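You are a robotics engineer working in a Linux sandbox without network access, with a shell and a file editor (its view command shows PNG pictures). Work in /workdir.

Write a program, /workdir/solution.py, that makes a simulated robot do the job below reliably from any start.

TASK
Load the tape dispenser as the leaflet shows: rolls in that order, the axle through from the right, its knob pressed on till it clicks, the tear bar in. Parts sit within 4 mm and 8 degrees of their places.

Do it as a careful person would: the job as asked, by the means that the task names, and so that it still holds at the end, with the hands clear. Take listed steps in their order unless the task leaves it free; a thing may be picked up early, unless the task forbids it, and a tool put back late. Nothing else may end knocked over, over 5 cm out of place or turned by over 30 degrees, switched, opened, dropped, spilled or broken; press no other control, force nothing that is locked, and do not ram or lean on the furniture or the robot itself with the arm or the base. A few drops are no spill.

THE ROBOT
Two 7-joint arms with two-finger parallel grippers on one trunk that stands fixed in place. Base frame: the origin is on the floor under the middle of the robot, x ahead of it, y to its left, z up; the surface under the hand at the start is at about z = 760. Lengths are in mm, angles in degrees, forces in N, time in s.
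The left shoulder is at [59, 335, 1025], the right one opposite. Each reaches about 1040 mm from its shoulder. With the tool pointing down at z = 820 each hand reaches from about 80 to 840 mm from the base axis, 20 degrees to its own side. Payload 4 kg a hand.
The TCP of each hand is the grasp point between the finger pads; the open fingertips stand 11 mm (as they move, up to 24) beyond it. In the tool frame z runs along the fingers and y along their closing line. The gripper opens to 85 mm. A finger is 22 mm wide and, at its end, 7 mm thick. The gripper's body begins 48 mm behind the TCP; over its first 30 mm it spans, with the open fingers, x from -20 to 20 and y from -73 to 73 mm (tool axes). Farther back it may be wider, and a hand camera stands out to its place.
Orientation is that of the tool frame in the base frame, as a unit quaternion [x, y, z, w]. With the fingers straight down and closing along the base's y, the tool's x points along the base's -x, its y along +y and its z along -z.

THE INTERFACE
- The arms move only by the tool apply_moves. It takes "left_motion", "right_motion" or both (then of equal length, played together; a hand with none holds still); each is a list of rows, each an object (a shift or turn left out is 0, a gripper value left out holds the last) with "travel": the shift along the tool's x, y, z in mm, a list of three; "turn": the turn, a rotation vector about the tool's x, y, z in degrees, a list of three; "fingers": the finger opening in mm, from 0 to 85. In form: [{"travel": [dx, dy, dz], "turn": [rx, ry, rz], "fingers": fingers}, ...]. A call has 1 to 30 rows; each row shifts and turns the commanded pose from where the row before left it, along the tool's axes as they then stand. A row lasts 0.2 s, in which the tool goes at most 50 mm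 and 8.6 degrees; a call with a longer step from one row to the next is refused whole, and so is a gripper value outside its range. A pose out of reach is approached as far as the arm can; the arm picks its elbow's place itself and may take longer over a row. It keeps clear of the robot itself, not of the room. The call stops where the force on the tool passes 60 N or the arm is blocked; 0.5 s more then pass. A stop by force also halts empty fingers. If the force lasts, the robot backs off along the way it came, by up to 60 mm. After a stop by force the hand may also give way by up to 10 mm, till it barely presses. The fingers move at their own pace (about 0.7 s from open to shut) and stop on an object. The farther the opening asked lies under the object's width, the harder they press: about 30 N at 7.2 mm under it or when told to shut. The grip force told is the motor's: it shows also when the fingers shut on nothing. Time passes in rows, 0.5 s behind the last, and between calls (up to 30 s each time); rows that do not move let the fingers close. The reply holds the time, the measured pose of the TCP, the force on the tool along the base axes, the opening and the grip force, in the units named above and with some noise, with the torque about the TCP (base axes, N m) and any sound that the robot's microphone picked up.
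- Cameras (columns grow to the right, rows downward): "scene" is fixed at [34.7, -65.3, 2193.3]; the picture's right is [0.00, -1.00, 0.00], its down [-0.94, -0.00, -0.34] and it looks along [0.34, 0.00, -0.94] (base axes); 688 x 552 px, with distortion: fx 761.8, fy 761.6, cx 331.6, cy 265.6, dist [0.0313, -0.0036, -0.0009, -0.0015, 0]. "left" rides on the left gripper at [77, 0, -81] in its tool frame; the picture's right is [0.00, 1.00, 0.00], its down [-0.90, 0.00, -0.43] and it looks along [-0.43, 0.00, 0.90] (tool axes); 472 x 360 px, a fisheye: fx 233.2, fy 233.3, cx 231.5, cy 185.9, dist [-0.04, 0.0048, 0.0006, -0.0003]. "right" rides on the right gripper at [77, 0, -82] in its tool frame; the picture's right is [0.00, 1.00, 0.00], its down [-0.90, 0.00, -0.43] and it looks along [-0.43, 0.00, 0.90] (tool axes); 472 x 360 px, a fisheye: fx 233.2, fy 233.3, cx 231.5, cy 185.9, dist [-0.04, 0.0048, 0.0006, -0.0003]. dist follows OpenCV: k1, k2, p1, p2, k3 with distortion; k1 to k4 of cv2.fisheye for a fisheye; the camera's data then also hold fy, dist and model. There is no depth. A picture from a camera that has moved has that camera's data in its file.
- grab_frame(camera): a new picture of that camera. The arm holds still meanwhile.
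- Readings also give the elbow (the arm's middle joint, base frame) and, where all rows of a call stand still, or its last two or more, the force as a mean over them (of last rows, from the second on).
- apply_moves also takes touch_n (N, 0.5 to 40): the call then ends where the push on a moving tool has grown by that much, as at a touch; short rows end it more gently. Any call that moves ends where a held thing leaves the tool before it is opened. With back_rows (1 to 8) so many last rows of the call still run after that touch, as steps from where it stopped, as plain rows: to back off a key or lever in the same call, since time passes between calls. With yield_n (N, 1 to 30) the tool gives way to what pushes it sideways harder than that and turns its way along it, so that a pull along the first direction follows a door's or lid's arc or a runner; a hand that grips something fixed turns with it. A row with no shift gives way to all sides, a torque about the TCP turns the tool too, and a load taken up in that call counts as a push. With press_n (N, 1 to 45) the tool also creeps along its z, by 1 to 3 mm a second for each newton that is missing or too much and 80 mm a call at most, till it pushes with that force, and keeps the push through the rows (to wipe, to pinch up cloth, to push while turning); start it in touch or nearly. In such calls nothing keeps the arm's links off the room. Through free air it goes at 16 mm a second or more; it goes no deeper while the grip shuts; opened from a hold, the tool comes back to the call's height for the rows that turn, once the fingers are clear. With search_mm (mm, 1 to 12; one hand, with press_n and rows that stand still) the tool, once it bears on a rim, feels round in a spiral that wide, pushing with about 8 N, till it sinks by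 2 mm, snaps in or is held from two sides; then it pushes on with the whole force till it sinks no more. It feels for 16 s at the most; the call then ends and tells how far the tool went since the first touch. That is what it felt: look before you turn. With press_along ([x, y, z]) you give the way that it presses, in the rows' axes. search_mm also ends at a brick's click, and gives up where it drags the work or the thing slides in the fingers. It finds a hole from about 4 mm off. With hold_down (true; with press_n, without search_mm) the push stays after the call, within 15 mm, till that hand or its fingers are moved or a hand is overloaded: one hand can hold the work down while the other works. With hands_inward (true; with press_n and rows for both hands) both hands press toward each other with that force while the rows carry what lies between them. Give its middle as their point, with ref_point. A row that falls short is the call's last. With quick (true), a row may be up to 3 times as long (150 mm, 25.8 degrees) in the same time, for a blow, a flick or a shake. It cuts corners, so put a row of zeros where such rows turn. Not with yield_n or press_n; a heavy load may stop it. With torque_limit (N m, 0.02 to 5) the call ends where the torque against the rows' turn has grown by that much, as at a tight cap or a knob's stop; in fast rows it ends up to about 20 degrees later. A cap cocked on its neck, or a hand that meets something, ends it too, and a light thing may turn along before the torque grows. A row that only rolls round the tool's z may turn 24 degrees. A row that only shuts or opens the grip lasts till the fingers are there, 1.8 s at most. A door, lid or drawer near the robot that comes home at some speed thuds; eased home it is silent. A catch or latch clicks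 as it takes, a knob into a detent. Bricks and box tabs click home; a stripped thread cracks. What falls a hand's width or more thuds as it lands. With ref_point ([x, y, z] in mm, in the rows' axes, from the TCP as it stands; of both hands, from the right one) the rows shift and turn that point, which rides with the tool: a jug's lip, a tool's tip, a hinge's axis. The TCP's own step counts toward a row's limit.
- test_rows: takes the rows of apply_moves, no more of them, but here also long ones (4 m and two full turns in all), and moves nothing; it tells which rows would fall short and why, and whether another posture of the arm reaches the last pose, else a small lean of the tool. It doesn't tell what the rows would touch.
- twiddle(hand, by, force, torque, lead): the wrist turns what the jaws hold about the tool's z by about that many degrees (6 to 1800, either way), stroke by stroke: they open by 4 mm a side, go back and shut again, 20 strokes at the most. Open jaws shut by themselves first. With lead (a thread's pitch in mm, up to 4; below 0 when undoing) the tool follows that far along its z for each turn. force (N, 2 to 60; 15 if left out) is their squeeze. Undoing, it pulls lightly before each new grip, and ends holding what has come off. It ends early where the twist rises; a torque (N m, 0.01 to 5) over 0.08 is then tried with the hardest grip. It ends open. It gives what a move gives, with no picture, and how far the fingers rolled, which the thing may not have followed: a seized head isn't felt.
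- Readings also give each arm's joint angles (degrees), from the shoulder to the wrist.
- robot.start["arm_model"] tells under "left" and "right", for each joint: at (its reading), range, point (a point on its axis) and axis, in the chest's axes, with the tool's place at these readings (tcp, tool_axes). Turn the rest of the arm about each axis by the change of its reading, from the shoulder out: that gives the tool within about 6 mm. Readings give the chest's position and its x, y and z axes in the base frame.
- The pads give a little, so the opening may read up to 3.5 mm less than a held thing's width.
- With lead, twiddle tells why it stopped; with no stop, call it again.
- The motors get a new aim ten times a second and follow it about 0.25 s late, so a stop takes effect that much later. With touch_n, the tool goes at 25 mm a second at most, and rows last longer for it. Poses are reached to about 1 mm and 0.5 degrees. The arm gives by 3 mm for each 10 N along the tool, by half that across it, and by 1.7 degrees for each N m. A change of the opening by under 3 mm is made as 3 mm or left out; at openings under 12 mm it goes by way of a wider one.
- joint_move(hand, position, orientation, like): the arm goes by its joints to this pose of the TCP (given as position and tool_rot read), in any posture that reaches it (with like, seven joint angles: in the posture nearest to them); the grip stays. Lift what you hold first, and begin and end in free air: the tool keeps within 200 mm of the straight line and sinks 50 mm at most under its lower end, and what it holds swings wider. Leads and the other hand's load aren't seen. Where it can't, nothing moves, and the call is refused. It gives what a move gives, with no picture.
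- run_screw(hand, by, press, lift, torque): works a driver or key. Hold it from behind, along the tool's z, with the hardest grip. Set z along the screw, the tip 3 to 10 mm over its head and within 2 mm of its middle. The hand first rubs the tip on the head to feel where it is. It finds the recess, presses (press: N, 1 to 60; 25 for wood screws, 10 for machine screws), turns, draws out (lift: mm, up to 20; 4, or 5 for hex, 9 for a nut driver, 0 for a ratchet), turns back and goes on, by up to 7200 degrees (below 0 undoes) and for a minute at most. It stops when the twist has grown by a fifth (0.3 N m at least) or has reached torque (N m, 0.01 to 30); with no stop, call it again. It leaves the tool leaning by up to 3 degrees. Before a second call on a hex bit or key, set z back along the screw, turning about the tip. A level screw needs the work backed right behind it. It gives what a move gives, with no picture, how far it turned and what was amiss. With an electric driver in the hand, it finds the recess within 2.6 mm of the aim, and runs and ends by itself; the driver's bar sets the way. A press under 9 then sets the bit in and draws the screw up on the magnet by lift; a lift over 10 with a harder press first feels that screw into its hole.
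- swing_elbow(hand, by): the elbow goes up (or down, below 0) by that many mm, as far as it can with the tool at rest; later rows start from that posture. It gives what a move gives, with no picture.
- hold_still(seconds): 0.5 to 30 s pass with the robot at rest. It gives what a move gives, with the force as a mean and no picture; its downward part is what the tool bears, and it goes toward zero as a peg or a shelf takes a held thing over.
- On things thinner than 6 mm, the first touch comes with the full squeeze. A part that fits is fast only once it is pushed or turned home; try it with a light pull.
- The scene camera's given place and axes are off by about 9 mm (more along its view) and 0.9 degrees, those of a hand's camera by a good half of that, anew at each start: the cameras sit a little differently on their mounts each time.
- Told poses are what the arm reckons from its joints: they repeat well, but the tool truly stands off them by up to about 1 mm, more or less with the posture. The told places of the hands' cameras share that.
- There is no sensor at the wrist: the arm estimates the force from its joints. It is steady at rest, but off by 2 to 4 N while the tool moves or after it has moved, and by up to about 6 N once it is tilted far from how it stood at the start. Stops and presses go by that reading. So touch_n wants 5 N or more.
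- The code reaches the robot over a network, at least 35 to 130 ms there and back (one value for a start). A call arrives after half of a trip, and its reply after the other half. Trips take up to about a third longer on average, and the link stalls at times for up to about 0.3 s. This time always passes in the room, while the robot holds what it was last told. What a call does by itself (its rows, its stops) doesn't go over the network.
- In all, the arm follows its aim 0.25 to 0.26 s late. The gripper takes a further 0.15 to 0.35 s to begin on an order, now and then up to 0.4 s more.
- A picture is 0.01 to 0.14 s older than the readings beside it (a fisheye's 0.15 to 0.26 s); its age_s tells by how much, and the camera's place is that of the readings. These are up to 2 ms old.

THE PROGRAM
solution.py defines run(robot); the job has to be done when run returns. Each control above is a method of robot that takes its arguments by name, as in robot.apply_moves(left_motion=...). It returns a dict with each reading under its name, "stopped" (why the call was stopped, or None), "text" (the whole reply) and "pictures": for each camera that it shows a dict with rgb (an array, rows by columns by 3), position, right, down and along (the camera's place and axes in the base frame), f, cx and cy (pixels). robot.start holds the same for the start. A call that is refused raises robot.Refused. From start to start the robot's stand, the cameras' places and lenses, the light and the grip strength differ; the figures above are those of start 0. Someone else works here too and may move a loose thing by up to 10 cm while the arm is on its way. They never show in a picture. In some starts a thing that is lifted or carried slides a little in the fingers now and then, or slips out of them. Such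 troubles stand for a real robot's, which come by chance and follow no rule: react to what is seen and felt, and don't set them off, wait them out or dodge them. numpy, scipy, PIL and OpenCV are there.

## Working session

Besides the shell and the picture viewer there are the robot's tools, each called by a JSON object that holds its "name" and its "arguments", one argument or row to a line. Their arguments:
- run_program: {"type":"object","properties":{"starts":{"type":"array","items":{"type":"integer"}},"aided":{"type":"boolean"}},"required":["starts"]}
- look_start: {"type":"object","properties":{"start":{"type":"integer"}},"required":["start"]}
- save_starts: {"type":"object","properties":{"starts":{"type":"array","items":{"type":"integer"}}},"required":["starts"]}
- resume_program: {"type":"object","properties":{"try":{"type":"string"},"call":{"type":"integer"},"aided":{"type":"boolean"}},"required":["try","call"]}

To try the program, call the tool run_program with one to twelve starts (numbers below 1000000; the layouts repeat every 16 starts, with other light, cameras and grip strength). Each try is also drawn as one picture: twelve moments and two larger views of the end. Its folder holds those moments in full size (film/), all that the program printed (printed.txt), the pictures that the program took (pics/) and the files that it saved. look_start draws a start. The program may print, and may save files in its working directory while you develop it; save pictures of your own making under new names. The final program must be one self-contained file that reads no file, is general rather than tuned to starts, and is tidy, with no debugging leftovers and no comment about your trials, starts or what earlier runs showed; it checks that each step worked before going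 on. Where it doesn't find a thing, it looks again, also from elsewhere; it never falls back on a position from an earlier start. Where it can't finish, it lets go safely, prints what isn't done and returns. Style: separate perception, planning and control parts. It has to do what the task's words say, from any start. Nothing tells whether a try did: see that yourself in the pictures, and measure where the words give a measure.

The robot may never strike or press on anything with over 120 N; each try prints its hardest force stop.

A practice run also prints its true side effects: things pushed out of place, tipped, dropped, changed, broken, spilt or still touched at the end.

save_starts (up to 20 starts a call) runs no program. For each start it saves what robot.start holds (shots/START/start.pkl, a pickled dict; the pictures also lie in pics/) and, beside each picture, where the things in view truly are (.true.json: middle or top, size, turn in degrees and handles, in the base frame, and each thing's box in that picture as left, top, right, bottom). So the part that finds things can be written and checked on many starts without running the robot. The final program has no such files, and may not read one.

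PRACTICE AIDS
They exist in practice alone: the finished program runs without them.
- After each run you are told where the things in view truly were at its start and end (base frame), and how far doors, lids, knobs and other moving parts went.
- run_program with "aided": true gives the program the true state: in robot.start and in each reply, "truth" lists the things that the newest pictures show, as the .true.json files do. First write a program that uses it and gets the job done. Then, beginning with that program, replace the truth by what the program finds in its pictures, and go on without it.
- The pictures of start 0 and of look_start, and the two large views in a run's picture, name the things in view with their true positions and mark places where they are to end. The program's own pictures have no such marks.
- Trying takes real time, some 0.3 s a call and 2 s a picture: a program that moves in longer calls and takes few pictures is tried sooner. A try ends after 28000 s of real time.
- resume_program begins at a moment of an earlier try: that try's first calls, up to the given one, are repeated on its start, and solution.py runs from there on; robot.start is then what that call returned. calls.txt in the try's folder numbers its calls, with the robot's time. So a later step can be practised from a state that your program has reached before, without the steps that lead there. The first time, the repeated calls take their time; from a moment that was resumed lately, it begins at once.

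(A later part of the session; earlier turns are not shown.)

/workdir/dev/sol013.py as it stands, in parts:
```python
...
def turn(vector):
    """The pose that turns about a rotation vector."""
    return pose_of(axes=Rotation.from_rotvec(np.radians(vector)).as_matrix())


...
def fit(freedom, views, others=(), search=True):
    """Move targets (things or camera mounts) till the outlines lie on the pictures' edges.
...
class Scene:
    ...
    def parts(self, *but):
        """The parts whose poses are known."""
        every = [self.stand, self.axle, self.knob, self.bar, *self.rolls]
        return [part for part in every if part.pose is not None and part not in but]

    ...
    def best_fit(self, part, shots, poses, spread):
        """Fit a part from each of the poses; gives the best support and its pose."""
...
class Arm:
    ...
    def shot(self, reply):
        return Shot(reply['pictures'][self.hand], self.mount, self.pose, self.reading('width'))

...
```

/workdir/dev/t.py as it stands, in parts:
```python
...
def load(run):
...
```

```bash
cd /workdir && cat src/g_job.py
```

```text
# ----------------------------------------------------------------------------------------------
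# The job
# ----------------------------------------------------------------------------------------------

ATTEMPTS = 6
STANDOFF = 55.0
STATIONS = (330, 200, 70, -60, -190, -320)
NUDGES = (0.0, 0.0, -1.0, 1.0, -2.0, 2.0)
PECKS = (0.0, -1.6, 1.6, -3.2, 3.2, 4.8)


class Job:
    """The steps of the job. Each one checks its result, and can be tried again from where it failed."""

    def __init__(self, robot):
        self.rig, self.scene = Rig(robot), Scene()
        self.left, self.right = self.rig.arms['left'], self.rig.arms['right']
        self.stand = self.scene.stand
        self.order, self.taken_from, self.missing = None, {}, {}
        self.busy, self.attempt = self.left, 0

    def steps(self):
        return [('finding the stand', self.find_stand),
                ('reading the order of the rolls', self.read_order),
                *((f'roll {slot + 1}', functools.partial(self.load_roll, slot)) for slot in range(SLOT_COUNT)),
                ('the axle', self.insert_axle),
                ('the knob', self.press_knob),
                ('the tear bar', self.insert_bar),
                ('the final check', self.inspect)]

    def persist(self, name, step):
        """Try a step till it has worked. After two setbacks, what is held is gripped anew."""
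        for self.attempt in range(ATTEMPTS):
            try:
                if self.stand in self.missing:
                    self.hunt(self.stand)
                if self.attempt in (2, 4):
                    self.put_back()
                step()
                return True
            except Setback as setback:
                print(f'{name}: {setback}')
                self.notice_losses()
        return False

    def run(self):
        steps = self.steps()
        while steps and self.persist(*steps[0]):
            steps.pop(0)
        self.missing.clear()
        self.persist('letting go', self.withdraw)
        print('Not done: ' + ', '.join(name for name, _ in steps) if steps else 'The dispenser is loaded.')

    # Looking

    def use(self, arm):
        """Make room for an arm."""
        (self.left if arm is self.right else self.right).park()
        self.busy = arm
        return arm

    def nearest_arm(self, target):
        """The nearer one of the arms whose hands are empty."""
        arms = [arm for arm in self.rig.arms.values() if not self.held_by(arm)]
        return self.use(min(arms, key=lambda arm: norm(target - shoulder(arm.hand))))

    def view(self, arm, target, distance, yaw, tilt=0):
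        arm.travel(view_pose(arm.hand, arm.mount, target, distance, yaw, tilt))
        return arm.look()

    def view_board(self, station):
        target = carry(self.scene.board.pose, station * Y)
        return self.view(self.nearest_arm(target), target, 250 + 10 * NUDGES[self.attempt], 180, 20)

    def stations_from(self, place):
        """Places along the board: the one nearest to a place, then others ever farther from it."""
        start = np.clip(carry(inverse(self.scene.board.pose), place)[1], min(STATIONS), max(STATIONS))
        return sorted([start, *(y for y in STATIONS if abs(y - start) > 50)], key=lambda y: abs(y - start))

    def lose(self, part):
        """Note that a part has to be searched for, beginning where it last was."""
        self.missing[part] = carry(part.pose, part.middle)
        if part is not self.stand:
            part.put(None)

    def hunt(self, part):
        """Look for a missing part all along the board: lying straight first, then at any angle."""
        step = int(np.clip(800 / part.footprint[1], 4, 20))
        limit = 90 if part is self.scene.bar or part in self.scene.rolls else 180
        best = (0.0, None)
        for station in self.stations_from(self.missing[part]):
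            shots = [self.view_board(station)]
            for yaws in (range(-12, 13, 4), range(-limit, limit, step)):
                if best[0] < part.enough + 0.1:
                    best = max(best, self.scene.seek(part, shots, yaws), key=first)
            if best[0] >= part.enough + 0.1:
                break
        if best[0] < part.enough:
            raise Setback(f'the {part.name} is not found')
        part.put(best[1])
        del self.missing[part]

    def check_stand(self, shot):
        """Refine the stand's pose; true if it has hardly changed."""
        before = self.stand.pose
        if not self.scene.track(self.stand, [shot], (5, 5, 0, 0, 0, 2.5)):
            self.lose(self.stand)
            raise Setback('the stand is not where it was')
        return norm(step_between(before, self.stand.pose)) < 3

    def confirm(self, part, seat, spread):
        """See that a part that has been let go sits at its seat; if need be, from another side."""
        for view in (self.busy.look, self.view_stand):
            shot = view()
            self.check_stand(shot)
            part.put(seat, self.stand)
            seen = self.scene.track(part, [shot], spread)
            if seen and np.all(np.abs(step_between(seat, part.local)) <= (3.8, 3, 3, 6, 6, 6)):
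                return
        raise Setback(f'the {part.name} is not seen in its place')

    def view_stand(self):
        middle = carry(self.stand.pose, (HOLE_X, 0, HOLE_Z))
        return self.view(self.busy, middle, 200, 180, 20 + 5 * self.attempt)

    # Handling

    def held_by(self, arm):
        return next((part for part in self.scene.parts() if part.carrier is arm), None)

    def notice_losses(self):
        """Give up the grip on whatever has left the fingers."""
        for arm in self.rig.arms.values():
            part = self.held_by(arm)
            if part and not arm.holds(self.taken_from[part][0]):
                self.lose(part)

    def aim_at(self, arm, part, grip, hold, spread):
        """Bring the open fingers over a part, and see just where it is; false if it isn't there."""
        for _ in range(3):
            before = part.pose
            arm.travel(tool_for(arm.hand, grip, before, hold) @ shift(z=-STANDOFF), grip.opening)
            shot = arm.look()
            if part.carrier is self.stand:
                self.check_stand(shot)
            if not self.scene.track(part, [shot], spread):
                return False
            if norm(step_between(before, part.pose)) < 6:
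                break
        return True

    def grasp(self, arm, part, grip, hold):
        tool = tool_for(arm.hand, grip, part.pose, hold)
        arm.to(tool @ shift(z=15 - STANDOFF)).go()
        if arm.feel(tool, 8) < 2.5:
            arm.fingers(grip.squeeze).go()
            if arm.holds(grip):
                return
        arm.let_go(grip.opening, STANDOFF)
        raise Setback(f'the fingers have missed the {part.name}')

    def fetch(self, part, grip, *seats):
        """Have a part in the hand that best reaches it and its seats on the stand; gives that arm."""
        if part.carrier in self.rig.arms.values():
            return self.use(part.carrier)
        places = [self.stand.pose @ seat for seat in seats]
        if part.pose is None:
            self.missing.setdefault(part, places[0][:3, 3])
            self.hunt(part)
        hand, hold = choose_hand(grip, [part.pose] + places, self.busy.hand)
        arm = self.use(self.rig.arms[hand])
        if not self.aim_at(arm, part, grip, hold, (8, 8, 0, 0, 0, 2 + 200 / part.footprint[1])):
            self.lose(part)
            raise Setback(f'the {part.name} is not where it was')
        self.grasp(arm, part, grip, hold)
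        self.taken_from[part] = grip, part.pose
        part.put(hold, arm)
        arm.rise()
        return arm

    def tool_at(self, part, seat):
        """The tool pose that has a held part at a place on the stand."""
        return tool_for(part.carrier.hand, self.taken_from[part][0], self.stand.pose @ seat, part.local)

    def see_in_hand(self, part, seat, *spreads):
        """Hold a part at a place by the stand, and see how it lies in the fingers; gives the shot."""
        arm = part.carrier
        arm.travel(self.tool_at(part, seat))
        shot = arm.look()
        if not arm.holds(self.taken_from[part][0]):
            raise Setback(f'the {part.name} has slipped out')
        if spreads and not any(self.scene.track(part, [shot], spread) for spread in spreads):
            raise Setback(f'the {part.name} is not seen in the fingers')
        return shot

    def hover(self, part, seat, *spreads):
        """The same, and also see just where the stand is."""
        for _ in range(3):
            if self.check_stand(self.see_in_hand(part, seat, *spreads)):
                return

    def release(self, part, seat):
        """Let a part go at its seat."""
        arm = part.carrier
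        part.put(seat, self.stand)
        arm.let_go(self.taken_from[part][0].release, STANDOFF)

    def put_back(self):
        """Put whatever is held back where it came from."""
        for arm in self.rig.arms.values():
            part = self.held_by(arm)
            if part:
                grip, pose = self.taken_from[part]
                tool = tool_for(arm.hand, grip, pose, part.local)
                self.use(arm).travel(shift(z=35) @ tool)
                arm.feel(tool, 6)
                part.put(pose)
                arm.let_go(grip.release, STANDOFF)

    def withdraw(self):
        self.put_back()
        for arm in self.rig.arms.values():
            arm.park()

    # The steps

    def find_stand(self):
        """Bring the arms into good postures, and find the board and the stand from high up."""
        shots = []
        for arm in self.rig.arms.values():
            earlier = [] if self.attempt else [arm.shot(self.rig.robot.start)]
            ahead, aside = 470 + 50 * NUDGES[self.attempt], 250 - 15 * self.attempt
            arm.swing_to(shift(ahead, aside * SIDES[arm.hand], SURFACE + 270) @ turn(-25 * Y) @ turn(180 * Z) @ DOWN)
            arm.fingers(85).go()
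            shots.append(arm.look())
            calibrate_on_pads(arm.mount, earlier + shots[-1:])
        if not self.scene.find_board(shots):
            raise Setback('the board is not found')
        quality, self.stand.pose = self.scene.seek(self.stand, shots, range(-40, 41, 10), 0.3)
        if quality < self.stand.enough:
            raise Setback('the stand is not found')
        self.calibrate()

    def calibrate(self):
        """Look at the stand from both ends with each hand, to learn just how the cameras sit."""
        heights = []
        for arm in (self.right, self.left):
            self.use(arm)
            middle = carry(self.stand.pose, self.stand.middle)
            shots = [self.view(arm, middle, 190 + 10 * self.attempt, yaw) for yaw in (270, 90)]
            if not self.scene.calibrate(arm.mount, shots):
                raise Setback('the stand is not where it seemed to be')
            heights.append(self.stand.place[2])
        self.scene.level(np.mean(heights))

    def read_order(self):
        scene = self.scene
        scene.rolls.clear()
        for station in STATIONS:
            if not scene.find_rolls(self.view_board(station)) and len(scene.rolls) >= SLOT_COUNT and not self.attempt:
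                break
        if len(scene.rolls) < SLOT_COUNT:
            raise Setback('too few rolls are found')
        for station in self.stations_from(np.mean([roll.place for roll in scene.rolls], axis=0)):
            target = carry(scene.board.pose, (BOARD_SIZE[0] / 2 + 45, station, 45))
            self.order = scene.read_leaflet(self.view(self.nearest_arm(target), target, 200, 180, 45))
            if self.order:
                return
        raise Setback("the leaflet's rolls are not all found")

    def load_roll(self, slot):
        roll, seat = self.order[slot], ROLL_SEATS[slot]
        roll.seen_against(STAND_ON_BOARD if roll.carrier is self.stand else 0)
        arm = self.fetch(roll, ROLL_GRIP, seat)
        roll.seen_against(0)
        self.hover(roll, shift(z=STANDOFF) @ seat, (0, 6, 6, 10, 0, 0), (0, 12, 12, 25, 0, 0))
        tool = self.tool_at(roll, shift(y=0.5 * NUDGES[self.attempt]) @ seat)
        arm.to(shift(z=18) @ tool, 20).go()
        if arm.feel(tool, 8) > 2.5:
            raise Setback('the roll does not go into its slot')
        self.release(roll, seat)
        roll.seen_against(STAND_ON_BOARD)
        self.confirm(roll, seat, (4, 3, 0, 0, 0, 3))

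    def insert_axle(self):
        axle = self.scene.axle
        if axle.carrier is self.stand:
            self.use(self.right)
            self.hold_head()
            self.right.let_go(HEAD_GRIP.release, STANDOFF)
        else:
            self.thread_axle()
        self.confirm(axle, AXLE_SEAT, (0, 10, 0, 0, 0, 0))

    def thread_axle(self):
        """Push the axle through, while the left fingers keep the stand from sliding away."""
        axle, left = self.scene.axle, self.left
        start = shift(y=-SHAFT_LENGTH - PEG_LENGTH - 8) @ AXLE_SEAT
        right = self.fetch(axle, AXLE_GRIP, start, AXLE_SEAT)
        self.hover(axle, shift(0, -45, 50) @ AXLE_SEAT, (0, 6, 0, 6, 0, 1.5), (0, 10, 6, 15, 0, 1.5))
        right.travel(self.tool_at(axle, start))
        self.sight_axle()

        stop = tool_for('left', STOP_GRIP, self.stand.pose @ KNOB_SEAT, hold_pose(STOP_GRIP, 0))
        left.travel(shift(y=8) @ stop, STOP_GRIP.opening)
        left.to(stop, 4).go()
        spin = spin_for('right', AXLE_GRIP, self.stand.pose @ AXLE_SEAT, axle.local)[0]
        way = [self.stand.pose @ shift(z=1.5 * NUDGES[self.attempt]) @ seat @ spin @ inverse(axle.local)
               for seat in (start, AXLE_SEAT @ shift(y=3))]
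        right.land(way[0])
        short = right.feel(way[1], 10)
        if short > 6:
            right.to(way[0], 15).go()
        left.to(shift(y=10) @ left.aim, 5).rise().go()
        if short > 6:
            raise Setback('the axle does not go through')
        self.release(axle, AXLE_SEAT)

    def sight_axle(self):
        """The right camera can't see the axle's tip: the left one tells its height, against the stand."""
        axle = self.scene.axle
        shot = self.view(self.left, carry(self.stand.pose, (HOLE_X, -STAND_END, HOLE_Z)), 170, 180, 55)
        shot.mount = Thing('camera', [], shot.mount.pose)
        fit({shot.mount: (3, 3, 3, 0, 0, 0)}, [(self.stand, shot)], self.scene.parts())
        if support(self.stand, shot, self.scene.parts()) < self.stand.enough:
            raise Setback('the stand is not seen beside the axle')
        quality, pose = self.scene.best_fit(axle, [shot], [axle.pose], (0, 0, 0, 3, 0, 0))
        if quality < 0.3:
            raise Setback("the axle's tip is not seen")
        axle.pose = pose

    def hold_head(self):
        """Grip the axle's head with the right hand and push it home; gives its pose in that hand."""
        axle, hold = self.scene.axle, hold_pose(HEAD_GRIP, 0)
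        if not self.aim_at(self.right, axle, HEAD_GRIP, hold, (0, 12, 0, 0, 0, 0)):
            raise Setback("the axle's head is not seen")
        self.grasp(self.right, axle, HEAD_GRIP, hold)
        lack = AXLE_SEAT[1, 3] - axle.local[1, 3]
        if lack > 1.5:
            self.right.to(shift(*lack * self.stand.pose[:3, 1]) @ self.right.aim, 4).go()
        axle.put(AXLE_SEAT, self.stand)
        return hold

    def press_knob(self):
        knob = self.scene.knob
        if knob.carrier is not self.stand:
            left = self.fetch(knob, KNOB_GRIP, KNOB_SEAT)
            self.hover(knob, shift(0, -40, 55) @ KNOB_SEAT)
            self.see_in_hand(knob, shift(0, 40, 45) @ KNOB_SEAT, (0, 6, 0, 0, 0, 0), (0, 10, 10, 15, 0, 0))
            head = self.hold_head()
            try:
                self.hover(knob, shift(0, -20, 55) @ KNOB_SEAT)
                self.find_peg(head)
                clicked = any(self.rig.squeeze(force, 5) for force in (20, 26, 32, 38, 44))
                self.rig.squeeze(1, 10)
                if not clicked:
                    left.to(shift(y=PEG_LENGTH + 8) @ left.aim, 5).go()
                    raise Setback('the knob does not click')
                self.release(knob, KNOB_SEAT)
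            finally:
                self.right.let_go(HEAD_GRIP.release, STANDOFF)
        self.confirm(knob, KNOB_SEAT, (0, 5, 0, 0, 0, 0))

    def find_peg(self, head):
        """Slip the knob on to the peg. If it bears on the peg's end instead, the hands stay farther apart."""
        knob, left = self.scene.knob, self.left
        for height in PECKS:
            seat = shift(z=height) @ KNOB_SEAT
            before = self.tool_at(knob, shift(y=PEG_LENGTH + 6) @ seat)
            left.travel(before)
            left.to(self.tool_at(knob, seat), 3).rows.append(STILL)
            left.go()
            if norm(knob.place - (self.right.pose @ head)[:3, 3]) < HEAD_TO_KNOB + 6.5:
                return
            left.to(before, 6).go()
        raise Setback('the knob does not go on to the peg')

    def insert_bar(self):
        bar = self.scene.bar
        above = shift(z=GROOVE_TOP - GROOVE_FLOOR + 6) @ BAR_SEAT
        arm = self.fetch(bar, BAR_GRIP, BAR_SEAT)
        for _ in range(3):
            self.hover(bar, above, (1.5, 6, 0, 0, 0, 1))
            miss = step_between(self.stand.pose @ above, bar.pose)
            if abs(miss[0]) + np.radians(abs(miss[5])) * BAR_LENGTH / 2 < 0.4:
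                break
        if arm.feel(self.tool_at(bar, shift(0.5 * NUDGES[self.attempt], 0, -1) @ BAR_SEAT), 7) > 3.5:
            raise Setback('the tear bar does not go into its grooves')
        self.release(bar, BAR_SEAT)
        self.confirm(bar, BAR_SEAT, (2, 5, 0, 0, 0, 1))

    def inspect(self):
        shot = self.view_stand()
        self.check_stand(shot)


def run(robot):
    Job(robot).run()
```

```bash
cd /workdir && cat dev/e8.py dev/tail.py dev/rp.py dev/t.py dev/tr.py dev/ov.py; ls runs | tail -30
```

```text
def run(robot):
    from PIL import Image
    job = Job(robot)
    job.persist('s', job.find_stand)
    sc = job.scene
    sc.find_rolls(job.view_board(200))
    roll = min(sc.rolls, key=lambda r: r.place[0] + r.place[1])
    arm = job.fetch(roll, ROLL_GRIP._replace(hands=('left',), lean=0), ROLL_SEATS[0])
    for taker, giver in ((job.right, job.left),):
        pass
    # the left hand holds it the usual way; the right one takes it along its axis, and gives it back
    side = 1
    meet = shift(520, 0, SURFACE + 160) @ turn(-45 * side * X) @ turn(90 * (side + 1) * Z)
    T = meet @ inverse(hold_pose(ROLL_GRIP, 0))
    opts = [meet @ turn(s * 90 * Y) @ inverse(hold_pose(ROLL_GRIP, lean)) for s in (1, -1) for lean in (90, -90)]
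    opts = [g for g in opts if g[:3, 2] @ meet[:3, 1] < -0.9]
    G = min(opts, key=lambda g: abs(coordinates('right', g)[6] - 180))
    print(coordinates('left', T).round(), coordinates('right', G).round())
    def say(t):
        r = job.rig.readings
        print(t, r['t'], r['stopped'], step_between(job.left.pose, T).round(1), step_between(job.right.pose, G).round(1), r['left_width'], r['right_width'], r['left_wrist_force'], r['right_wrist_force'])
    try:
        job.left.travel(T); say('T')
        job.right.travel(G @ shift(z=-70), 60); say('G0')
        job.right.look()
        job.right.to(G, 15); print(job.rig.move()); say('G'); print(job.rig.readings['text'][:300])
        job.right.look(); job.left.look()
        job.right.fingers(38).go(); say('shut')
        job.left.let_go(54, 70); say('left off')
        job.left.look()
        job.left.to(T, 15); print(job.rig.move()); say('T again')
        job.left.fingers(38).go(); say('shut')
        job.right.let_go(54, 70); say('right off')
        job.left.look()
    except Setback as s:
        print('setback', s); say('x')


# ---- development recorder (not part of the final program) ----
class _Recorder:
    def __init__(self, robot):
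        self._robot, self.start, self.Refused, self.calls = robot, robot.start, robot.Refused, []

    def __getattr__(self, name):
        def call(**arguments):
            try:
                reply = getattr(self._robot, name)(**arguments)
            except self.Refused as refusal:
                self.calls.append((name, arguments, str(refusal)))
                raise
            self.calls.append((name, arguments, dict(reply)))
            return reply
        return call


_run = run


def run(robot):
    import pickle, traceback
    recorder = _Recorder(robot)
    try:
        _run(recorder)
    except Exception:
        print(traceback.format_exc()[-700:])
    finally:
        pickle.dump((dict(robot.start), recorder.calls), open('rec.pkl', 'wb'))
"""exec me. replay(run, current=False) -> looks (list of dict) ; each look has shot, stack, events, state"""
exec(open('/workdir/dev/t.py').read())
import copy,io,contextlib
class End(BaseException): pass
class Player:
    class Refused(Exception): pass
    def __init__(s,run):
        s.start,s.calls=pickle.load(open(f'/workdir/runs/{run}/rec.pkl','rb')); s.i=0; s.t=0
    def __getattr__(s,name):
        def call(**a):
            if s.i>=len(s.calls) or s.calls[s.i][0]!=name: raise End
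            r=s.calls[s.i][2]; s.i+=1
            if isinstance(r,str): raise s.Refused(r)
            s.t=r.get('t',s.t)
            if s.hook: s.hook(name,s.calls[s.i-1][1],r)
            return r
        return call
def label(job,p):
    if p.name!='roll': return p.name
    return 'roll%d'%job.scene.rolls.index(p) if p in job.scene.rolls else 'cand'
def replay(run,current=False,cache=True):
    cf=f'/workdir/runs/{run}/looks.pkl'
    if cache and not current and os.path.exists(cf): return pickle.load(open(cf,'rb'))
    G=dict(__name__='x')
    src=''.join(open(f).read() for f in sorted(glob.glob('/workdir/src/[a-z]_*.py'))) if current else open(f'/workdir/runs/{run}/solution.py').read()
    exec(compile(src,run,'exec'),G)
    P=Player(run); P.hook=None; job=G['Job'](P); looks=[]
    def state():
        sc=job.scene
        return dict(board=sc.board.pose,parts=[dict(name=p.name,label=label(job,p),pose=p.pose.copy(),local=p.local.copy(),carrier=getattr(p.carrier,'hand',getattr(p.carrier,'name',None)),colour=getattr(p,'colour',None)) for p in sc.parts()],mounts={h:a.mount.pose.copy() for h,a in job.rig.arms.items()})
    def close():
        if looks and 'after' not in looks[-1]: looks[-1]['after']=state()
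    def hook(name,a,r):
        close()
        if name!='grab_frame' and looks:
            opts={k:v for k,v in a.items() if 'motion' not in k and k not in('ref_point','position','orientation','like')}
            if opts or r.get('stopped') or r.get('heard'):
                looks[-1]['events'].append(('call',P.i,r['t'],opts,(r.get('stopped') or '')[:60],r.get('heard'),{h:(np.array(r[h+'_position']),np.array(r[h+'_wrist_force']),r[h+'_width'],job.rig.arms[h].aim[:3,3].copy()) for h in SIDES if h+'_motion' in a}))
    P.hook=hook
    look0=G['Arm'].look
    def look(arm):
        s=look0(arm); st=[]; f=sys._getframe(1)
        while f and f.f_code.co_name!='persist': st.append(f.f_code.co_name); f=f.f_back
        looks.append(dict(i=len(looks),call=P.i,t=P.t,hand=arm.hand,stack='<'.join(st),picture=P.calls[P.i-1][2]['pictures'][arm.hand],tool=arm.pose,opening=arm.reading('width'),before=state(),events=[]))
        return s
    G['Arm'].look=look
    bf=G['Scene'].best_fit
    def best_fit(sc,part,shots,poses,spread,*a,**k):
        q,pose=bf(sc,part,shots,poses,spread,*a,**k)
        looks[-1]['events'].append(('fit',label(job,part),q,pose,step_between(poses[0],pose) if pose is not None and len(poses)==1 else None,getattr(part,'colour',None))); return q,pose
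    G['Scene'].best_fit=best_fit
    G['print']=lambda *a:looks[-1]['events'].append(('say',' '.join(map(str,a))))
    try: job.run()
    except End: looks[-1]['events'].append(('say','-- replay ended'))
    close()
    if not current: pickle.dump(looks,open(cf,'wb'))
    return looks
def trace(looks,lo=0,hi=999,cands=False):
    for L in looks[lo:hi]:
        out=[]
        for e in L['events']:
            if e[0]=='fit' and (cands or e[1]!='cand'): out.append(f"{e[1]} {e[2]:.2f} "+(str(np.round(e[4][np.abs(e[4])>1e-6],1).tolist()) if e[4] is not None and e[1]!='cand' else str(np.round(e[3][:3,3]).astype(int).tolist()) if e[3] is not None else ''))
            if e[0]=='say': out.append('"'+e[1][-60:]+'"')
            if e[0]=='call': out.append(f"#{e[1]} {list(e[3].values())[0] if e[3] else ''} {e[4]} {e[5] or ''}"+' '.join(f"{h[0]}:d{np.round(v[0]-v[3],1).tolist()} F{np.round(v[1]).astype(int).tolist()}" for h,v in e[6].items()))
        print(L['i'],f"#{L['call']} {L['t']:.0f}s",L['hand'][0],L['stack'].replace('view<','').replace('load_roll','LR'),'|',' | '.join(out))
def rebuild(L,when='before',mount='after'):
    """scene and shot of a look, with the current source"""
    st=L[when]; sc=Scene(); sc.board.pose=st['board']; by={}
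    m=Thing('camera',[],L[mount]['mounts'][L['hand']].copy()); s=Shot(L['picture'],m,L['tool'],L['opening']); s.rgb=L['picture']['rgb']; s.tag=f"{L['i']} {L['stack']}"
    for p in st['parts']:
        if p['name']=='roll':
            t=Roll(p['colour']); sc.rolls.append(t)
            if p['carrier']=='stand': t.seen_against(STAND_ON_BOARD)
        else: t={'stand':sc.stand,'axle':sc.axle,'knob':sc.knob,'tear bar':sc.bar}[p['name']]
        c=sc.stand if p['carrier']=='stand' else Thing('tool',[],p['pose']@inverse(p['local'])) if p['carrier'] else None
        t.put(p['local'].copy(),c); by[p['label']]=t
    return sc,s,by
def overlay(L,when='after',sc_=1.5,crop=None,only=None):
    sc,s,by=rebuild(L,when); return draw(s,[by[o] for o in only] if only else sc.parts(),sc.parts(),sc=sc_,crop=crop)
import sys,pickle,time,glob,os
for f in sorted(glob.glob('/workdir/src/[a-z]_*.py')): exec(compile(open(f).read(),f,'exec'))
np.set_printoptions(precision=2, suppress=True, linewidth=170)
def load(run):
    log=pickle.load(open(f'/workdir/runs/{run}/log.pkl','rb'))
    mounts={}; shots=[]
    for d in log:
        h=list(d['pictures'])[0]
        if h=='scene': shots.append(None); continue
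        if h not in mounts: mounts[h]=mount_of(d,h)
        s=mk(d,h,mounts[h]); shots.append(s)
    return log,shots,mounts
def mk(d,h,mount):
    tool=pose_of(d[h+'_position'],Rotation.from_quat(d[h+'_tool_rot']).as_matrix())
    s=Shot(d['pictures'][h],mount,tool,d[h+'_width']); s.rgb=d['pictures'][h]['rgb']; s.tag=d.get('tag',''); s.hand=h; s.truth={t['name']:t for t in d.get('truth',[])}; s.opening=d[h+'_width']
    return s
def draw(shot,things,others=(),sc=2,crop=None,gam=0.75,label=''):
    im=(255*(cv2.resize(shot.rgb[:,:,::-1],None,fx=sc,fy=sc,interpolation=cv2.INTER_CUBIC)/255.)**gam).astype(np.uint8).copy()
    allp=[]
    for th in things:
        tr=Outline(th,shot,others)
        if not len(tr.points): continue
        a=tr.confirmed(); allp.append(tr.pixels)
        for p,v in zip(tr.pixels,a):
            q=((p+0.5)*sc-0.5)*16
            cv2.circle(im,(int(q[0]),int(q[1])),16,(0,255,0) if v>0.5 else (0,255,255) if v>0.2 else (0,0,255),-1,cv2.LINE_AA,4)
    if crop is not None and allp:
        c=np.vstack(allp); c=(c.min(0)+c.max(0))/2*sc; w,h=crop
        x=int(np.clip(c[0]-w/2,0,im.shape[1]-w)); y=int(np.clip(c[1]-h/2,0,im.shape[0]-h)); im=im[y:y+h,x:x+w].copy()
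    cv2.putText(im,label or shot.tag,(4,16),0,0.5,(255,255,0),1)
    return im
def tile(ims,cols,out='/workdir/view/a.png'):
    h=max(i.shape[0] for i in ims); w=max(i.shape[1] for i in ims)
    ims=[np.pad(i,((0,h-i.shape[0]),(0,w-i.shape[1]),(0,0))) for i in ims]
    while len(ims)%cols: ims.append(np.zeros_like(ims[0]))
    cv2.imwrite(out,np.vstack([np.hstack(ims[k:k+cols]) for k in range(0,len(ims),cols)]))
def tool_of(d,h): return pose_of(d[h+'_position'],Rotation.from_quat(d[h+'_tool_rot']).as_matrix())
def mount_of(d,h):
    m=camera_mount(d['pictures'][h],tool_of(d,h)); m.told=m.pose.copy(); return m
def calib(stand,S,m):
    pads=[(s.gripper,s) for s in S]; tries=[]
    for z in (0,-12,12,-24,24):
        m.pose=m.told@shift(z=z); fit({m:(10,10,8,0,0,1)},pads[:2]); tries.append((np.mean([support(*v) for v in pads]),m.pose))
        if tries[-1][0]>0.55: break
    m.pose=max(tries,key=lambda t:t[0])[1]
    fit({stand:(10,10,8,0,0,5)},[(stand,s) for s in S])
    for k in range(2): fit({m:(3,3,3,1,1,1),stand:(5,5,5,0,0,3)},[(stand,s) for s in S]+pads,search=False)
def ready(run):
    """load a logged run and calibrate both cameras"""
    log,shots,mounts=load(run); c=[s for s in shots if s and 'tape stand' in s.truth][0].truth['tape stand']['centre']; stands={}
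    for h in mounts:
        S=[s for s in shots[:6] if s and s.hand==h] if run.startswith('011') else [s for s in shots if s and s.hand==h and s.opening>80][:2]+[s for s in shots if s and s.hand==h and 'placed' in s.tag][:2]
        stands[h]=Thing('stand',stand_shape(),upright((c[0],c[1],771.5))); calib(stands[h],S,mounts[h])
    return log,shots,mounts,stands
def rect(s,pose,xs,ys,res):
    a,b=np.meshgrid(np.arange(*xs,res),np.arange(*ys,res),indexing='ij')
    uv=s.project(carry(pose,np.stack([a,b,0*a],-1))).astype(np.float32)
    return cv2.remap(s.rgb,uv[...,0],uv[...,1],cv2.INTER_CUBIC)[:,:,::-1]
exec(open('/workdir/dev/rp.py').read())
a=sys.argv
trace(replay(a[1]),*[int(x) for x in a[2:]])
exec(open('/workdir/dev/rp.py').read())
# ov.py scale cols run:idx,idx ...
ims=[]
for spec in sys.argv[3:]:
    run,idx=spec.split(':'); Ls=replay(run)
    ims+=[overlay(Ls[int(i)],sc_=float(sys.argv[1])) for i in idx.split(',')]
tile(ims,int(sys.argv[2]))
008_start0
009_start0
010_start0
011_start1
011_start2
011_start3
011_start4
011_start5
011_start6
011_start7
011_start8
012_start1
012_start10
012_start14
012_start2
012_start4
012_start9
013_start16
013_start17
013_start18
013_start19
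013_start20
013_start21
013_start22
013_start23
013_start24
013_start25
013_start26
013_start27
014_start0
```

```bash
cd /workdir && cat dev/dry.py; ls runs/013_start24; cat runs/013_start24/trace.txt | tail -60
```

```text
exec(open('/workdir/dev/t.py').read())
import sys
class Fake:
    class Refused(Exception): pass
    def __init__(s,k):
        s.start=pickle.load(open(f'/workdir/shots/{k}/start.pkl','rb')); s.P={h:tool_of(s.start,h) for h in SIDES}; s.w={h:85 for h in SIDES}; s.t=0; s.worst={h:[0,999,-999] for h in SIDES}; s.n=0; s.near=1e9
    def reply(s,**k):
        d=dict(stopped=None,**k); s.n+=1
        for h in SIDES:
            d[h+'_position']=s.P[h][:3,3].tolist(); d[h+'_tool_rot']=Rotation.from_matrix(s.P[h][:3,:3]).as_quat().tolist(); d[h+'_width']=s.w[h]; d[h+'_wrist_force']=[0,0,0]
        return d
    def apply_moves(s,left_motion=None,right_motion=None,**k):
        for h,rows in (('left',left_motion),('right',right_motion)):
            for r in rows or []:
                tr,tu=np.array(r.get('travel',[0,0,0])),np.array(r.get('turn',[0,0,0]))
                assert norm(tr)<=50 and (norm(tu)<=8.6 or norm(tr)==0 and norm(tu[:2])==0 and norm(tu)<=24),r
                s.P[h]=s.P[h]@twist(np.r_[tr,tu])
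                if 'fingers' in r: s.w[h]={38:45,0:(4 if s.job.scene.knob.carrier is s.job.stand else 28)}.get(r['fingers'],r['fingers'])
                w=s.worst[h]; rel=coordinates(h,s.P[h])[6]-bearing(h,s.P[h]); w[:]=max(w[0],norm(carry(s.P[h],-309.5*Z)-shoulder(h))),min(w[1],rel),max(w[2],rel)
                s.near=min(s.near,min(norm(carry(s.P['left'],-a*Z)-carry(s.P['right'],-a*Z)) for a in (0,100,200,300)))
        s.t+=0.6+0.2*len(left_motion or right_motion)
        return s.reply(heard='snap' if k.get('press_n',0)>22 else None)
    def joint_move(s,hand,position,orientation,like): s.P[hand]=pose_of(position,Rotation.from_quat(orientation).as_matrix()); s.t+=3; return s.reply()
    def grab_frame(s,camera): s.t+=0.5; return dict(pictures=s.start['pictures'])
def fit(*a,**k): pass
def support(*a,**k): return 1
for k,b in ((0,(575,-130)),(1,(525,-80)),(2,(675,-230)),(4,(675,-80))):
    f=Fake(k); j=f.job=Job(f); sc=j.scene; B=upright((*b,771.5))
    def seek(part,shots,yaws,st=0):
        return 1,B@{sc.stand:shift(32,20,0),sc.knob:shift(-61,120,14),sc.bar:shift(-75,-20,12),sc.axle:shift(-62,-362,24.8)}[part]
    def rolls(shot):
        if sc.rolls: return
        for x,y in [(48,274),(-62,178),(-62,226),(-62,322),(48,226),(-62,274),(48,322)]:
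            sc.rolls.append(Roll(np.array([.1,-.5,-.3]))); sc.rolls[-1].pose=B@shift(x,y,22.5)
    sc.seek=seek; sc.find_rolls=rolls; sc.find_board=lambda s:(sc.board.put(B),True)[1]; sc.read_leaflet=lambda s:sc.rolls; sc.looks_like=lambda *a:True
    j.run(); print(k,round(f.t),f.n,{h:np.round(w).tolist() for h,w in f.worst.items()},round(f.near))
calls.txt
film
film.png
looks.pkl
pics
printed.txt
rec.pkl
solution.py
trace.txt
0 #3 10s l find_stand | #4 right  
1 #6 21s r find_stand | board 0.74 [675, -231, 772] | stand 0.74 [708, -207, 772]
2 #9 27s r calibrate<find_stand | 
3 #11 32s r calibrate<find_stand | 
4 #14 39s l calibrate<find_stand | 
5 #16 43s l calibrate<find_stand | 
6 #18 47s l view_board<read_order | 
7 #21 54s r view_board<read_order | 
8 #23 56s r view_board<read_order | 
9 #26 62s l read_order | panel 0.83 [819, 22, 815]
10 #29 69s r aim_at<fetch<LR | roll0 0.68 [-0.4, 0.5, 0.8] | #31 8  r:d[0.5, -0.7, 0.3] F[-1, -1, 1]
11 #34 78s r see_in_hand<hover<LR | roll0 0.76 [2.7, -2.1, -0.3] | stand 0.83 [0.0, 1.4, 0.5] | #36 8  r:d[0.2, -0.1, 0.1] F[-1, -2, 1]
12 #38 82s r confirm<LR | stand 0.79 [0.2, 0.1, -0.1] | roll0 0.71 [-1.0, -1.1, 0.2]
13 #40 85s r aim_at<fetch<LR | roll7 0.76 [-0.1, 0.9, 0.7] | #42 8  r:d[-0.8, 0.5, -0.3] F[-2, -1, 1]
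14 #45 93s r see_in_hand<hover<LR | roll7 0.73 [-0.3, -0.3, 0.8] | stand 0.80 [-0.1, -0.1, -0.0] | #47 8  r:d[0.2, 0.0, 0.0] F[0, -1, 2]
15 #49 98s r confirm<LR | stand 0.83 [0.1, -0.2, -0.0] | roll7 0.81 [-1.2, -0.4, -0.4]
16 #51 100s r aim_at<fetch<LR | roll6 0.86 [-0.0, 0.8, 0.0] | #53 8  r:d[-0.3, -0.3, -0.5] F[-2, -1, 1]
17 #56 109s r see_in_hand<hover<LR | roll6 0.76 [0.8, -0.5, -0.3] | stand 0.79 [-0.1, 0.1, 0.0] | #58 8  r:d[-0.1, -0.1, -0.3] F[-1, -2, 1]
18 #60 114s r confirm<LR | stand 0.80 [-0.2, -0.3, 0.1] | roll6 0.76 [-0.7, -0.2, -0.5]
19 #62 118s r aim_at<fetch<LR | roll3 0.76 [-1.6, 1.2, 1.9] | #64 8  r:d[-0.2, 0.1, -0.0] F[-2, -2, -1]
20 #67 126s r see_in_hand<hover<LR | roll3 0.68 [1.3, -1.8, 0.4] | stand 0.78 [0.0, 0.1, 0.0] | #69 8  r:d[-1.2, 0.3, -1.1] F[0, 0, 1]
21 #71 131s r confirm<LR | stand 0.80 [0.2, -0.0, -0.0] | roll3 0.73 [1.0, -0.9, 0.8]
22 #73 134s r aim_at<fetch<LR | roll8 0.81 [0.4, 0.8, 0.4] | #75 8  r:d[0.2, -0.1, -0.3] F[-1, 1, 2] | #77  stopped in row 5 (right hand): the held thing left the tool; r:d[1.0, 178.1, 11.8] F[-1, -1, 0] | "ng left the tool; the commanded pose is now the measured one"
23 #79 144s r view_board<hunt<fetch<LR | roll8 0.00  | roll8 0.00 
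24 #81 147s r view_board<hunt<fetch<LR | roll8 0.00  | roll8 0.00 
25 #84 152s l view_board<hunt<fetch<LR | roll8 0.34 [725, 39, 794] | roll8 0.00 
26 #87 158s r view_board<hunt<fetch<LR | roll8 0.00  | roll8 0.00 
27 #89 160s r view_board<hunt<fetch<LR | roll8 0.00  | roll8 0.00 
28 #91 163s r view_board<hunt<fetch<LR | roll8 0.00  | roll8 0.00  | "roll 5: the roll is not found"
29 #93 167s r view_board<hunt<fetch<LR | roll8 0.00  | roll8 0.00 
30 #95 170s r view_board<hunt<fetch<LR | roll8 0.00  | roll8 0.00 
31 #98 175s l view_board<hunt<fetch<LR | roll8 0.44 [730, 40, 794] | roll8 0.00 
32 #101 180s r view_board<hunt<fetch<LR | roll8 0.00  | roll8 0.00 
33 #103 183s r view_board<hunt<fetch<LR | roll8 0.00  | roll8 0.00 
34 #105 186s r view_board<hunt<fetch<LR | roll8 0.00  | roll8 0.00  | "roll 5: the roll is not found"
35 #107 190s r view_board<hunt<fetch<LR | roll8 0.00  | roll8 0.00 
36 #109 192s r view_board<hunt<fetch<LR | roll8 0.42 [724, 29, 794] | roll8 0.00 
37 #112 198s l view_board<hunt<fetch<LR | roll8 0.00  | roll8 0.00 
38 #115 204s r view_board<hunt<fetch<LR | roll8 0.00  | roll8 0.00 
39 #117 206s r view_board<hunt<fetch<LR | roll8 0.00  | roll8 0.00 
40 #119 209s r view_board<hunt<fetch<LR | roll8 0.00  | roll8 0.00  | "roll 5: the roll is not found"
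41 #121 213s r view_board<hunt<fetch<LR | roll8 0.00  | roll8 0.00 
42 #123 216s r view_board<hunt<fetch<LR | roll8 0.37 [723, 28, 794] | roll8 0.00 
43 #126 221s l view_board<hunt<fetch<LR | roll8 0.37 [725, 39, 794] | roll8 0.00 
44 #129 227s r view_board<hunt<fetch<LR | roll8 0.00  | roll8 0.00 
45 #131 229s r view_board<hunt<fetch<LR | roll8 0.00  | roll8 0.00 
46 #133 232s r view_board<hunt<fetch<LR | roll8 0.00  | roll8 0.00  | "roll 5: the roll is not found"
47 #135 236s r view_board<hunt<fetch<LR | roll8 0.00  | roll8 0.00 
48 #137 239s r view_board<hunt<fetch<LR | roll8 0.00  | roll8 0.00 
49 #140 245s l view_board<hunt<fetch<LR | roll8 0.00  | roll8 0.00 
50 #143 251s r view_board<hunt<fetch<LR | roll8 0.00  | roll8 0.00 
51 #145 253s r view_board<hunt<fetch<LR | roll8 0.00  | roll8 0.00 
52 #147 256s r view_board<hunt<fetch<LR | roll8 0.00  | roll8 0.00  | "roll 5: the roll is not found" | "6, roll 7, the axle, the knob, the tear bar, the final check"
```

```bash
cd /workdir && python3 - <<'E'
import re
s=open('src/g_job.py').read()
old=s[s.index("        fit({shot.mount: (3, 3, 3, 0, 0, 0)}"):s.index("    def hold_head")]
new='''        fit({shot.mount: (1.5, 1.5, 1.5, 0, 0, 0)}, [(self.stand, shot)], self.scene.parts(), search=False)
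        poses = [axle.pose @ turn(pitch * X) for pitch in (0, -4, 4, -8, 8)]
        quality, pose = self.scene.best_fit(axle, [shot], poses, (0, 0, 0, 3, 0, 0))
        if quality >= 0.3:
            axle.pose = pose

'''
s=s.replace(old,new)
open('src/g_job.py','w').write(s)
E
python3 dev/ov.py 1.6 2 013_start24:22,23,25,31 && echo ok
```

```text
ok
```

View /workdir/view/a.png

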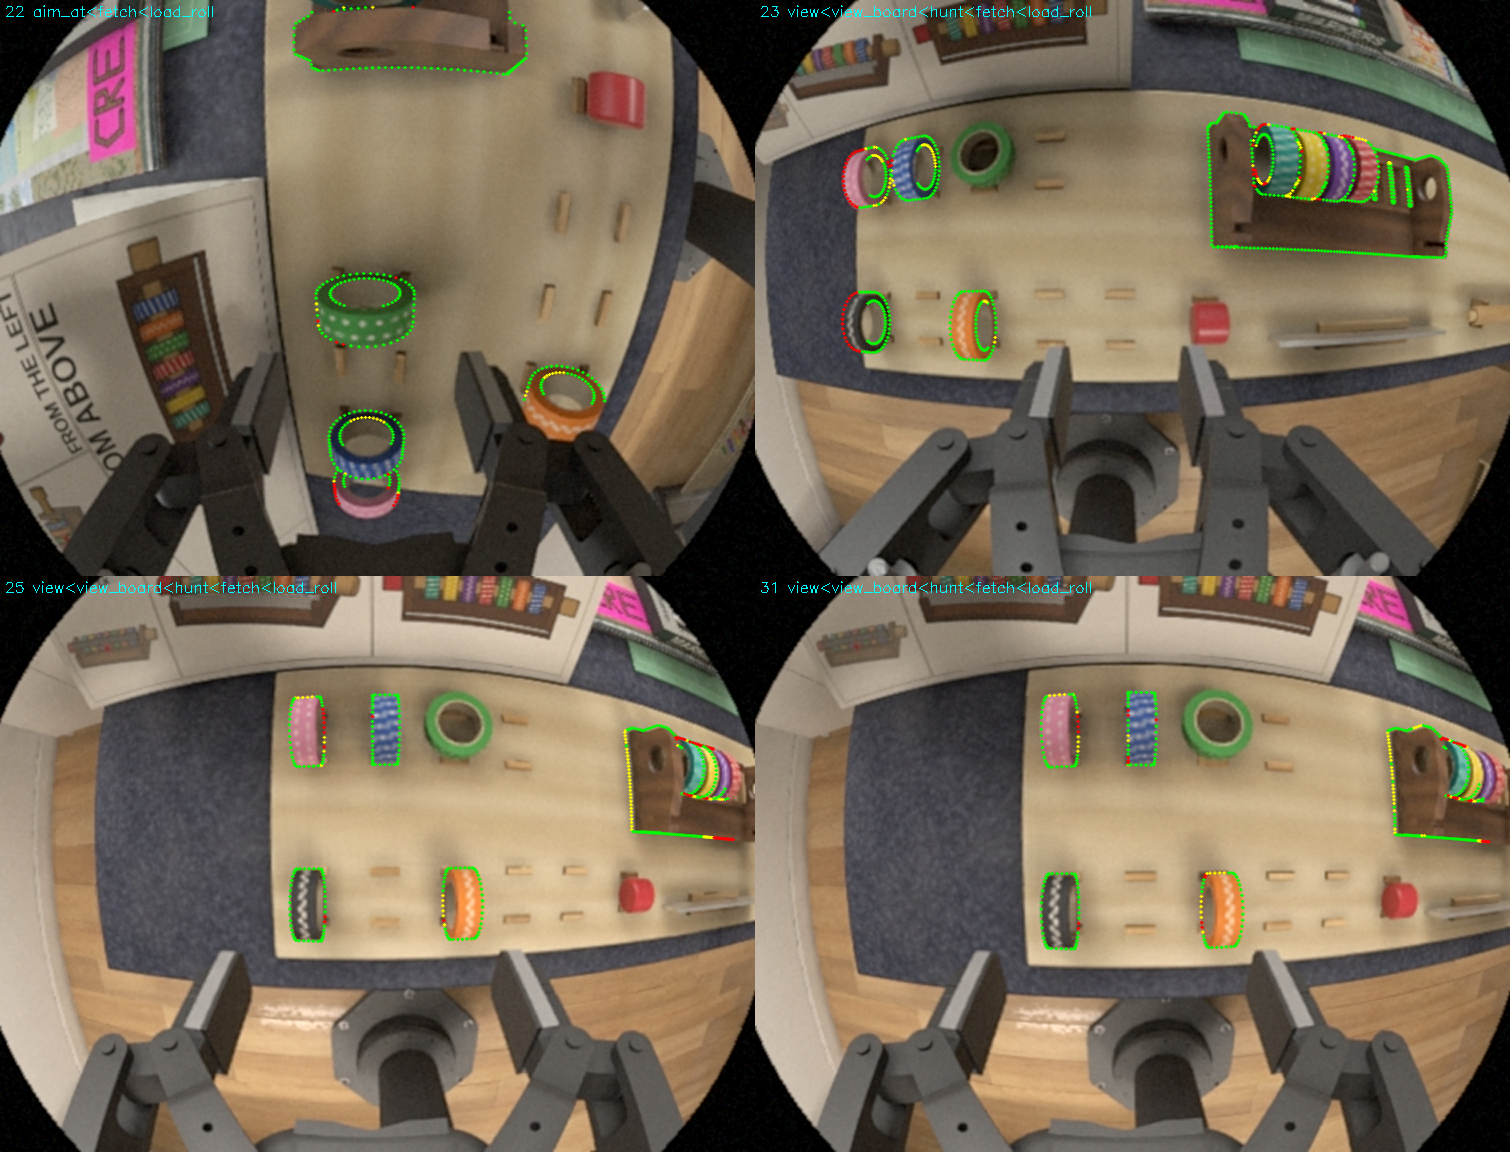

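```bash
cd /workdir && python3 - <<'E'
import pickle,json
d=json.load(open('shots/0/pics/'+sorted(f for f in __import__('os').listdir('shots/0/pics') if 'left' in f and 'true' in f)[0]))
print(json.dumps(d)[:1500])
s,c=pickle.load(open('runs/013_start24/rec.pkl','rb'))
print(c[76][0],list(c[76][2].keys()), c[76][2].get('pictures',{}).keys())
E
sed -n 70,82p runs/013_start24/calls.txt | cut -c1-160
```

```text
{"time_s": 0.0, "things": [{"name": "teal tape roll", "centre": [623.0, 144.0, 794.0], "size": [45.0, 45.0, 15.0], "yaw": 0.0, "tilt": 90, "foot_top_z": [769.0, 818.0], "box": [179, 196, 193, 223]}, {"name": "yellow tape roll", "centre": [513.0, 48.0, 794.0], "size": [45.0, 45.0, 15.0], "yaw": 0.0, "tilt": 90, "foot_top_z": [769.0, 818.0], "box": [113, 133, 135, 163]}, {"name": "purple tape roll", "centre": [513.0, 96.0, 794.0], "size": [45.0, 45.0, 15.0], "yaw": 0.0, "tilt": 90, "foot_top_z": [769.0, 818.0], "box": [142, 131, 162, 162]}, {"name": "red tape roll", "centre": [513.0, 192.0, 794.0], "size": [45.0, 45.0, 15.0], "yaw": 0.0, "tilt": 90, "foot_top_z": [769.0, 818.0], "box": [206, 131, 220, 161]}, {"name": "green tape roll", "centre": [623.0, 96.0, 794.0], "size": [45.0, 45.0, 15.0], "yaw": 0.0, "tilt": 90, "foot_top_z": [769.0, 818.0], "box": [152, 195, 168, 222]}, {"name": "orange tape roll", "centre": [513.0, 144.0, 794.0], "size": [45.0, 45.0, 15.0], "yaw": 0.0, "tilt": 90, "foot_top_z": [769.0, 818.0], "box": [173, 130, 190, 161]}, {"name": "blue tape roll", "centre": [623.0, 192.0, 794.0], "size": [45.0, 45.0, 15.0], "yaw": 0.0, "tilt": 90, "foot_top_z": [769.0, 818.0], "box": [209, 197, 221, 223]}, {"name": "wooden axle", "centre": [513.0, -390.0, 796.0], "size": [28.0, 28.0, 227.0], "yaw": 0.0, "tilt": 90, "foot_top_z": [781.0, 810.0], "box": [-21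, 151, 15, 169]}, {"name": "tear bar", "centre": [500.0, -150.0, 783.0], "size": [183.0, 4.0, 24.0], "yaw": -90.0,
apply_moves ['stopped', 'text', 't', 'left_position', 'left_tool_rot', 'left_wrist_force', 'left_torque', 'left_width', 'left_grip_force', 'left_joint angles', 'left_elbow', 'right_position', 'right_tool_rot', 'right_wrist_force', 'right_torque', 'right_width', 'right_grip_force', 'right_joint angles', 'right_elbow', "right joints allow a turn about the tool's z of", 'chest position', 'chest axes', 'stopped in row 5 (right hand)', 'pictures'] dict_keys([])
70 131.2 s apply_moves
71 131.3 s grab_frame
72 134.0 s apply_moves
73 134.1 s grab_frame
74 135.1 s apply_moves
75 137.5 s apply_moves
76 139.5 s apply_moves
77 141.2 s apply_moves
78 143.9 s apply_moves
79 144.1 s grab_frame
80 146.6 s apply_moves
81 146.8 s grab_frame
82 149.6 s apply_moves
```

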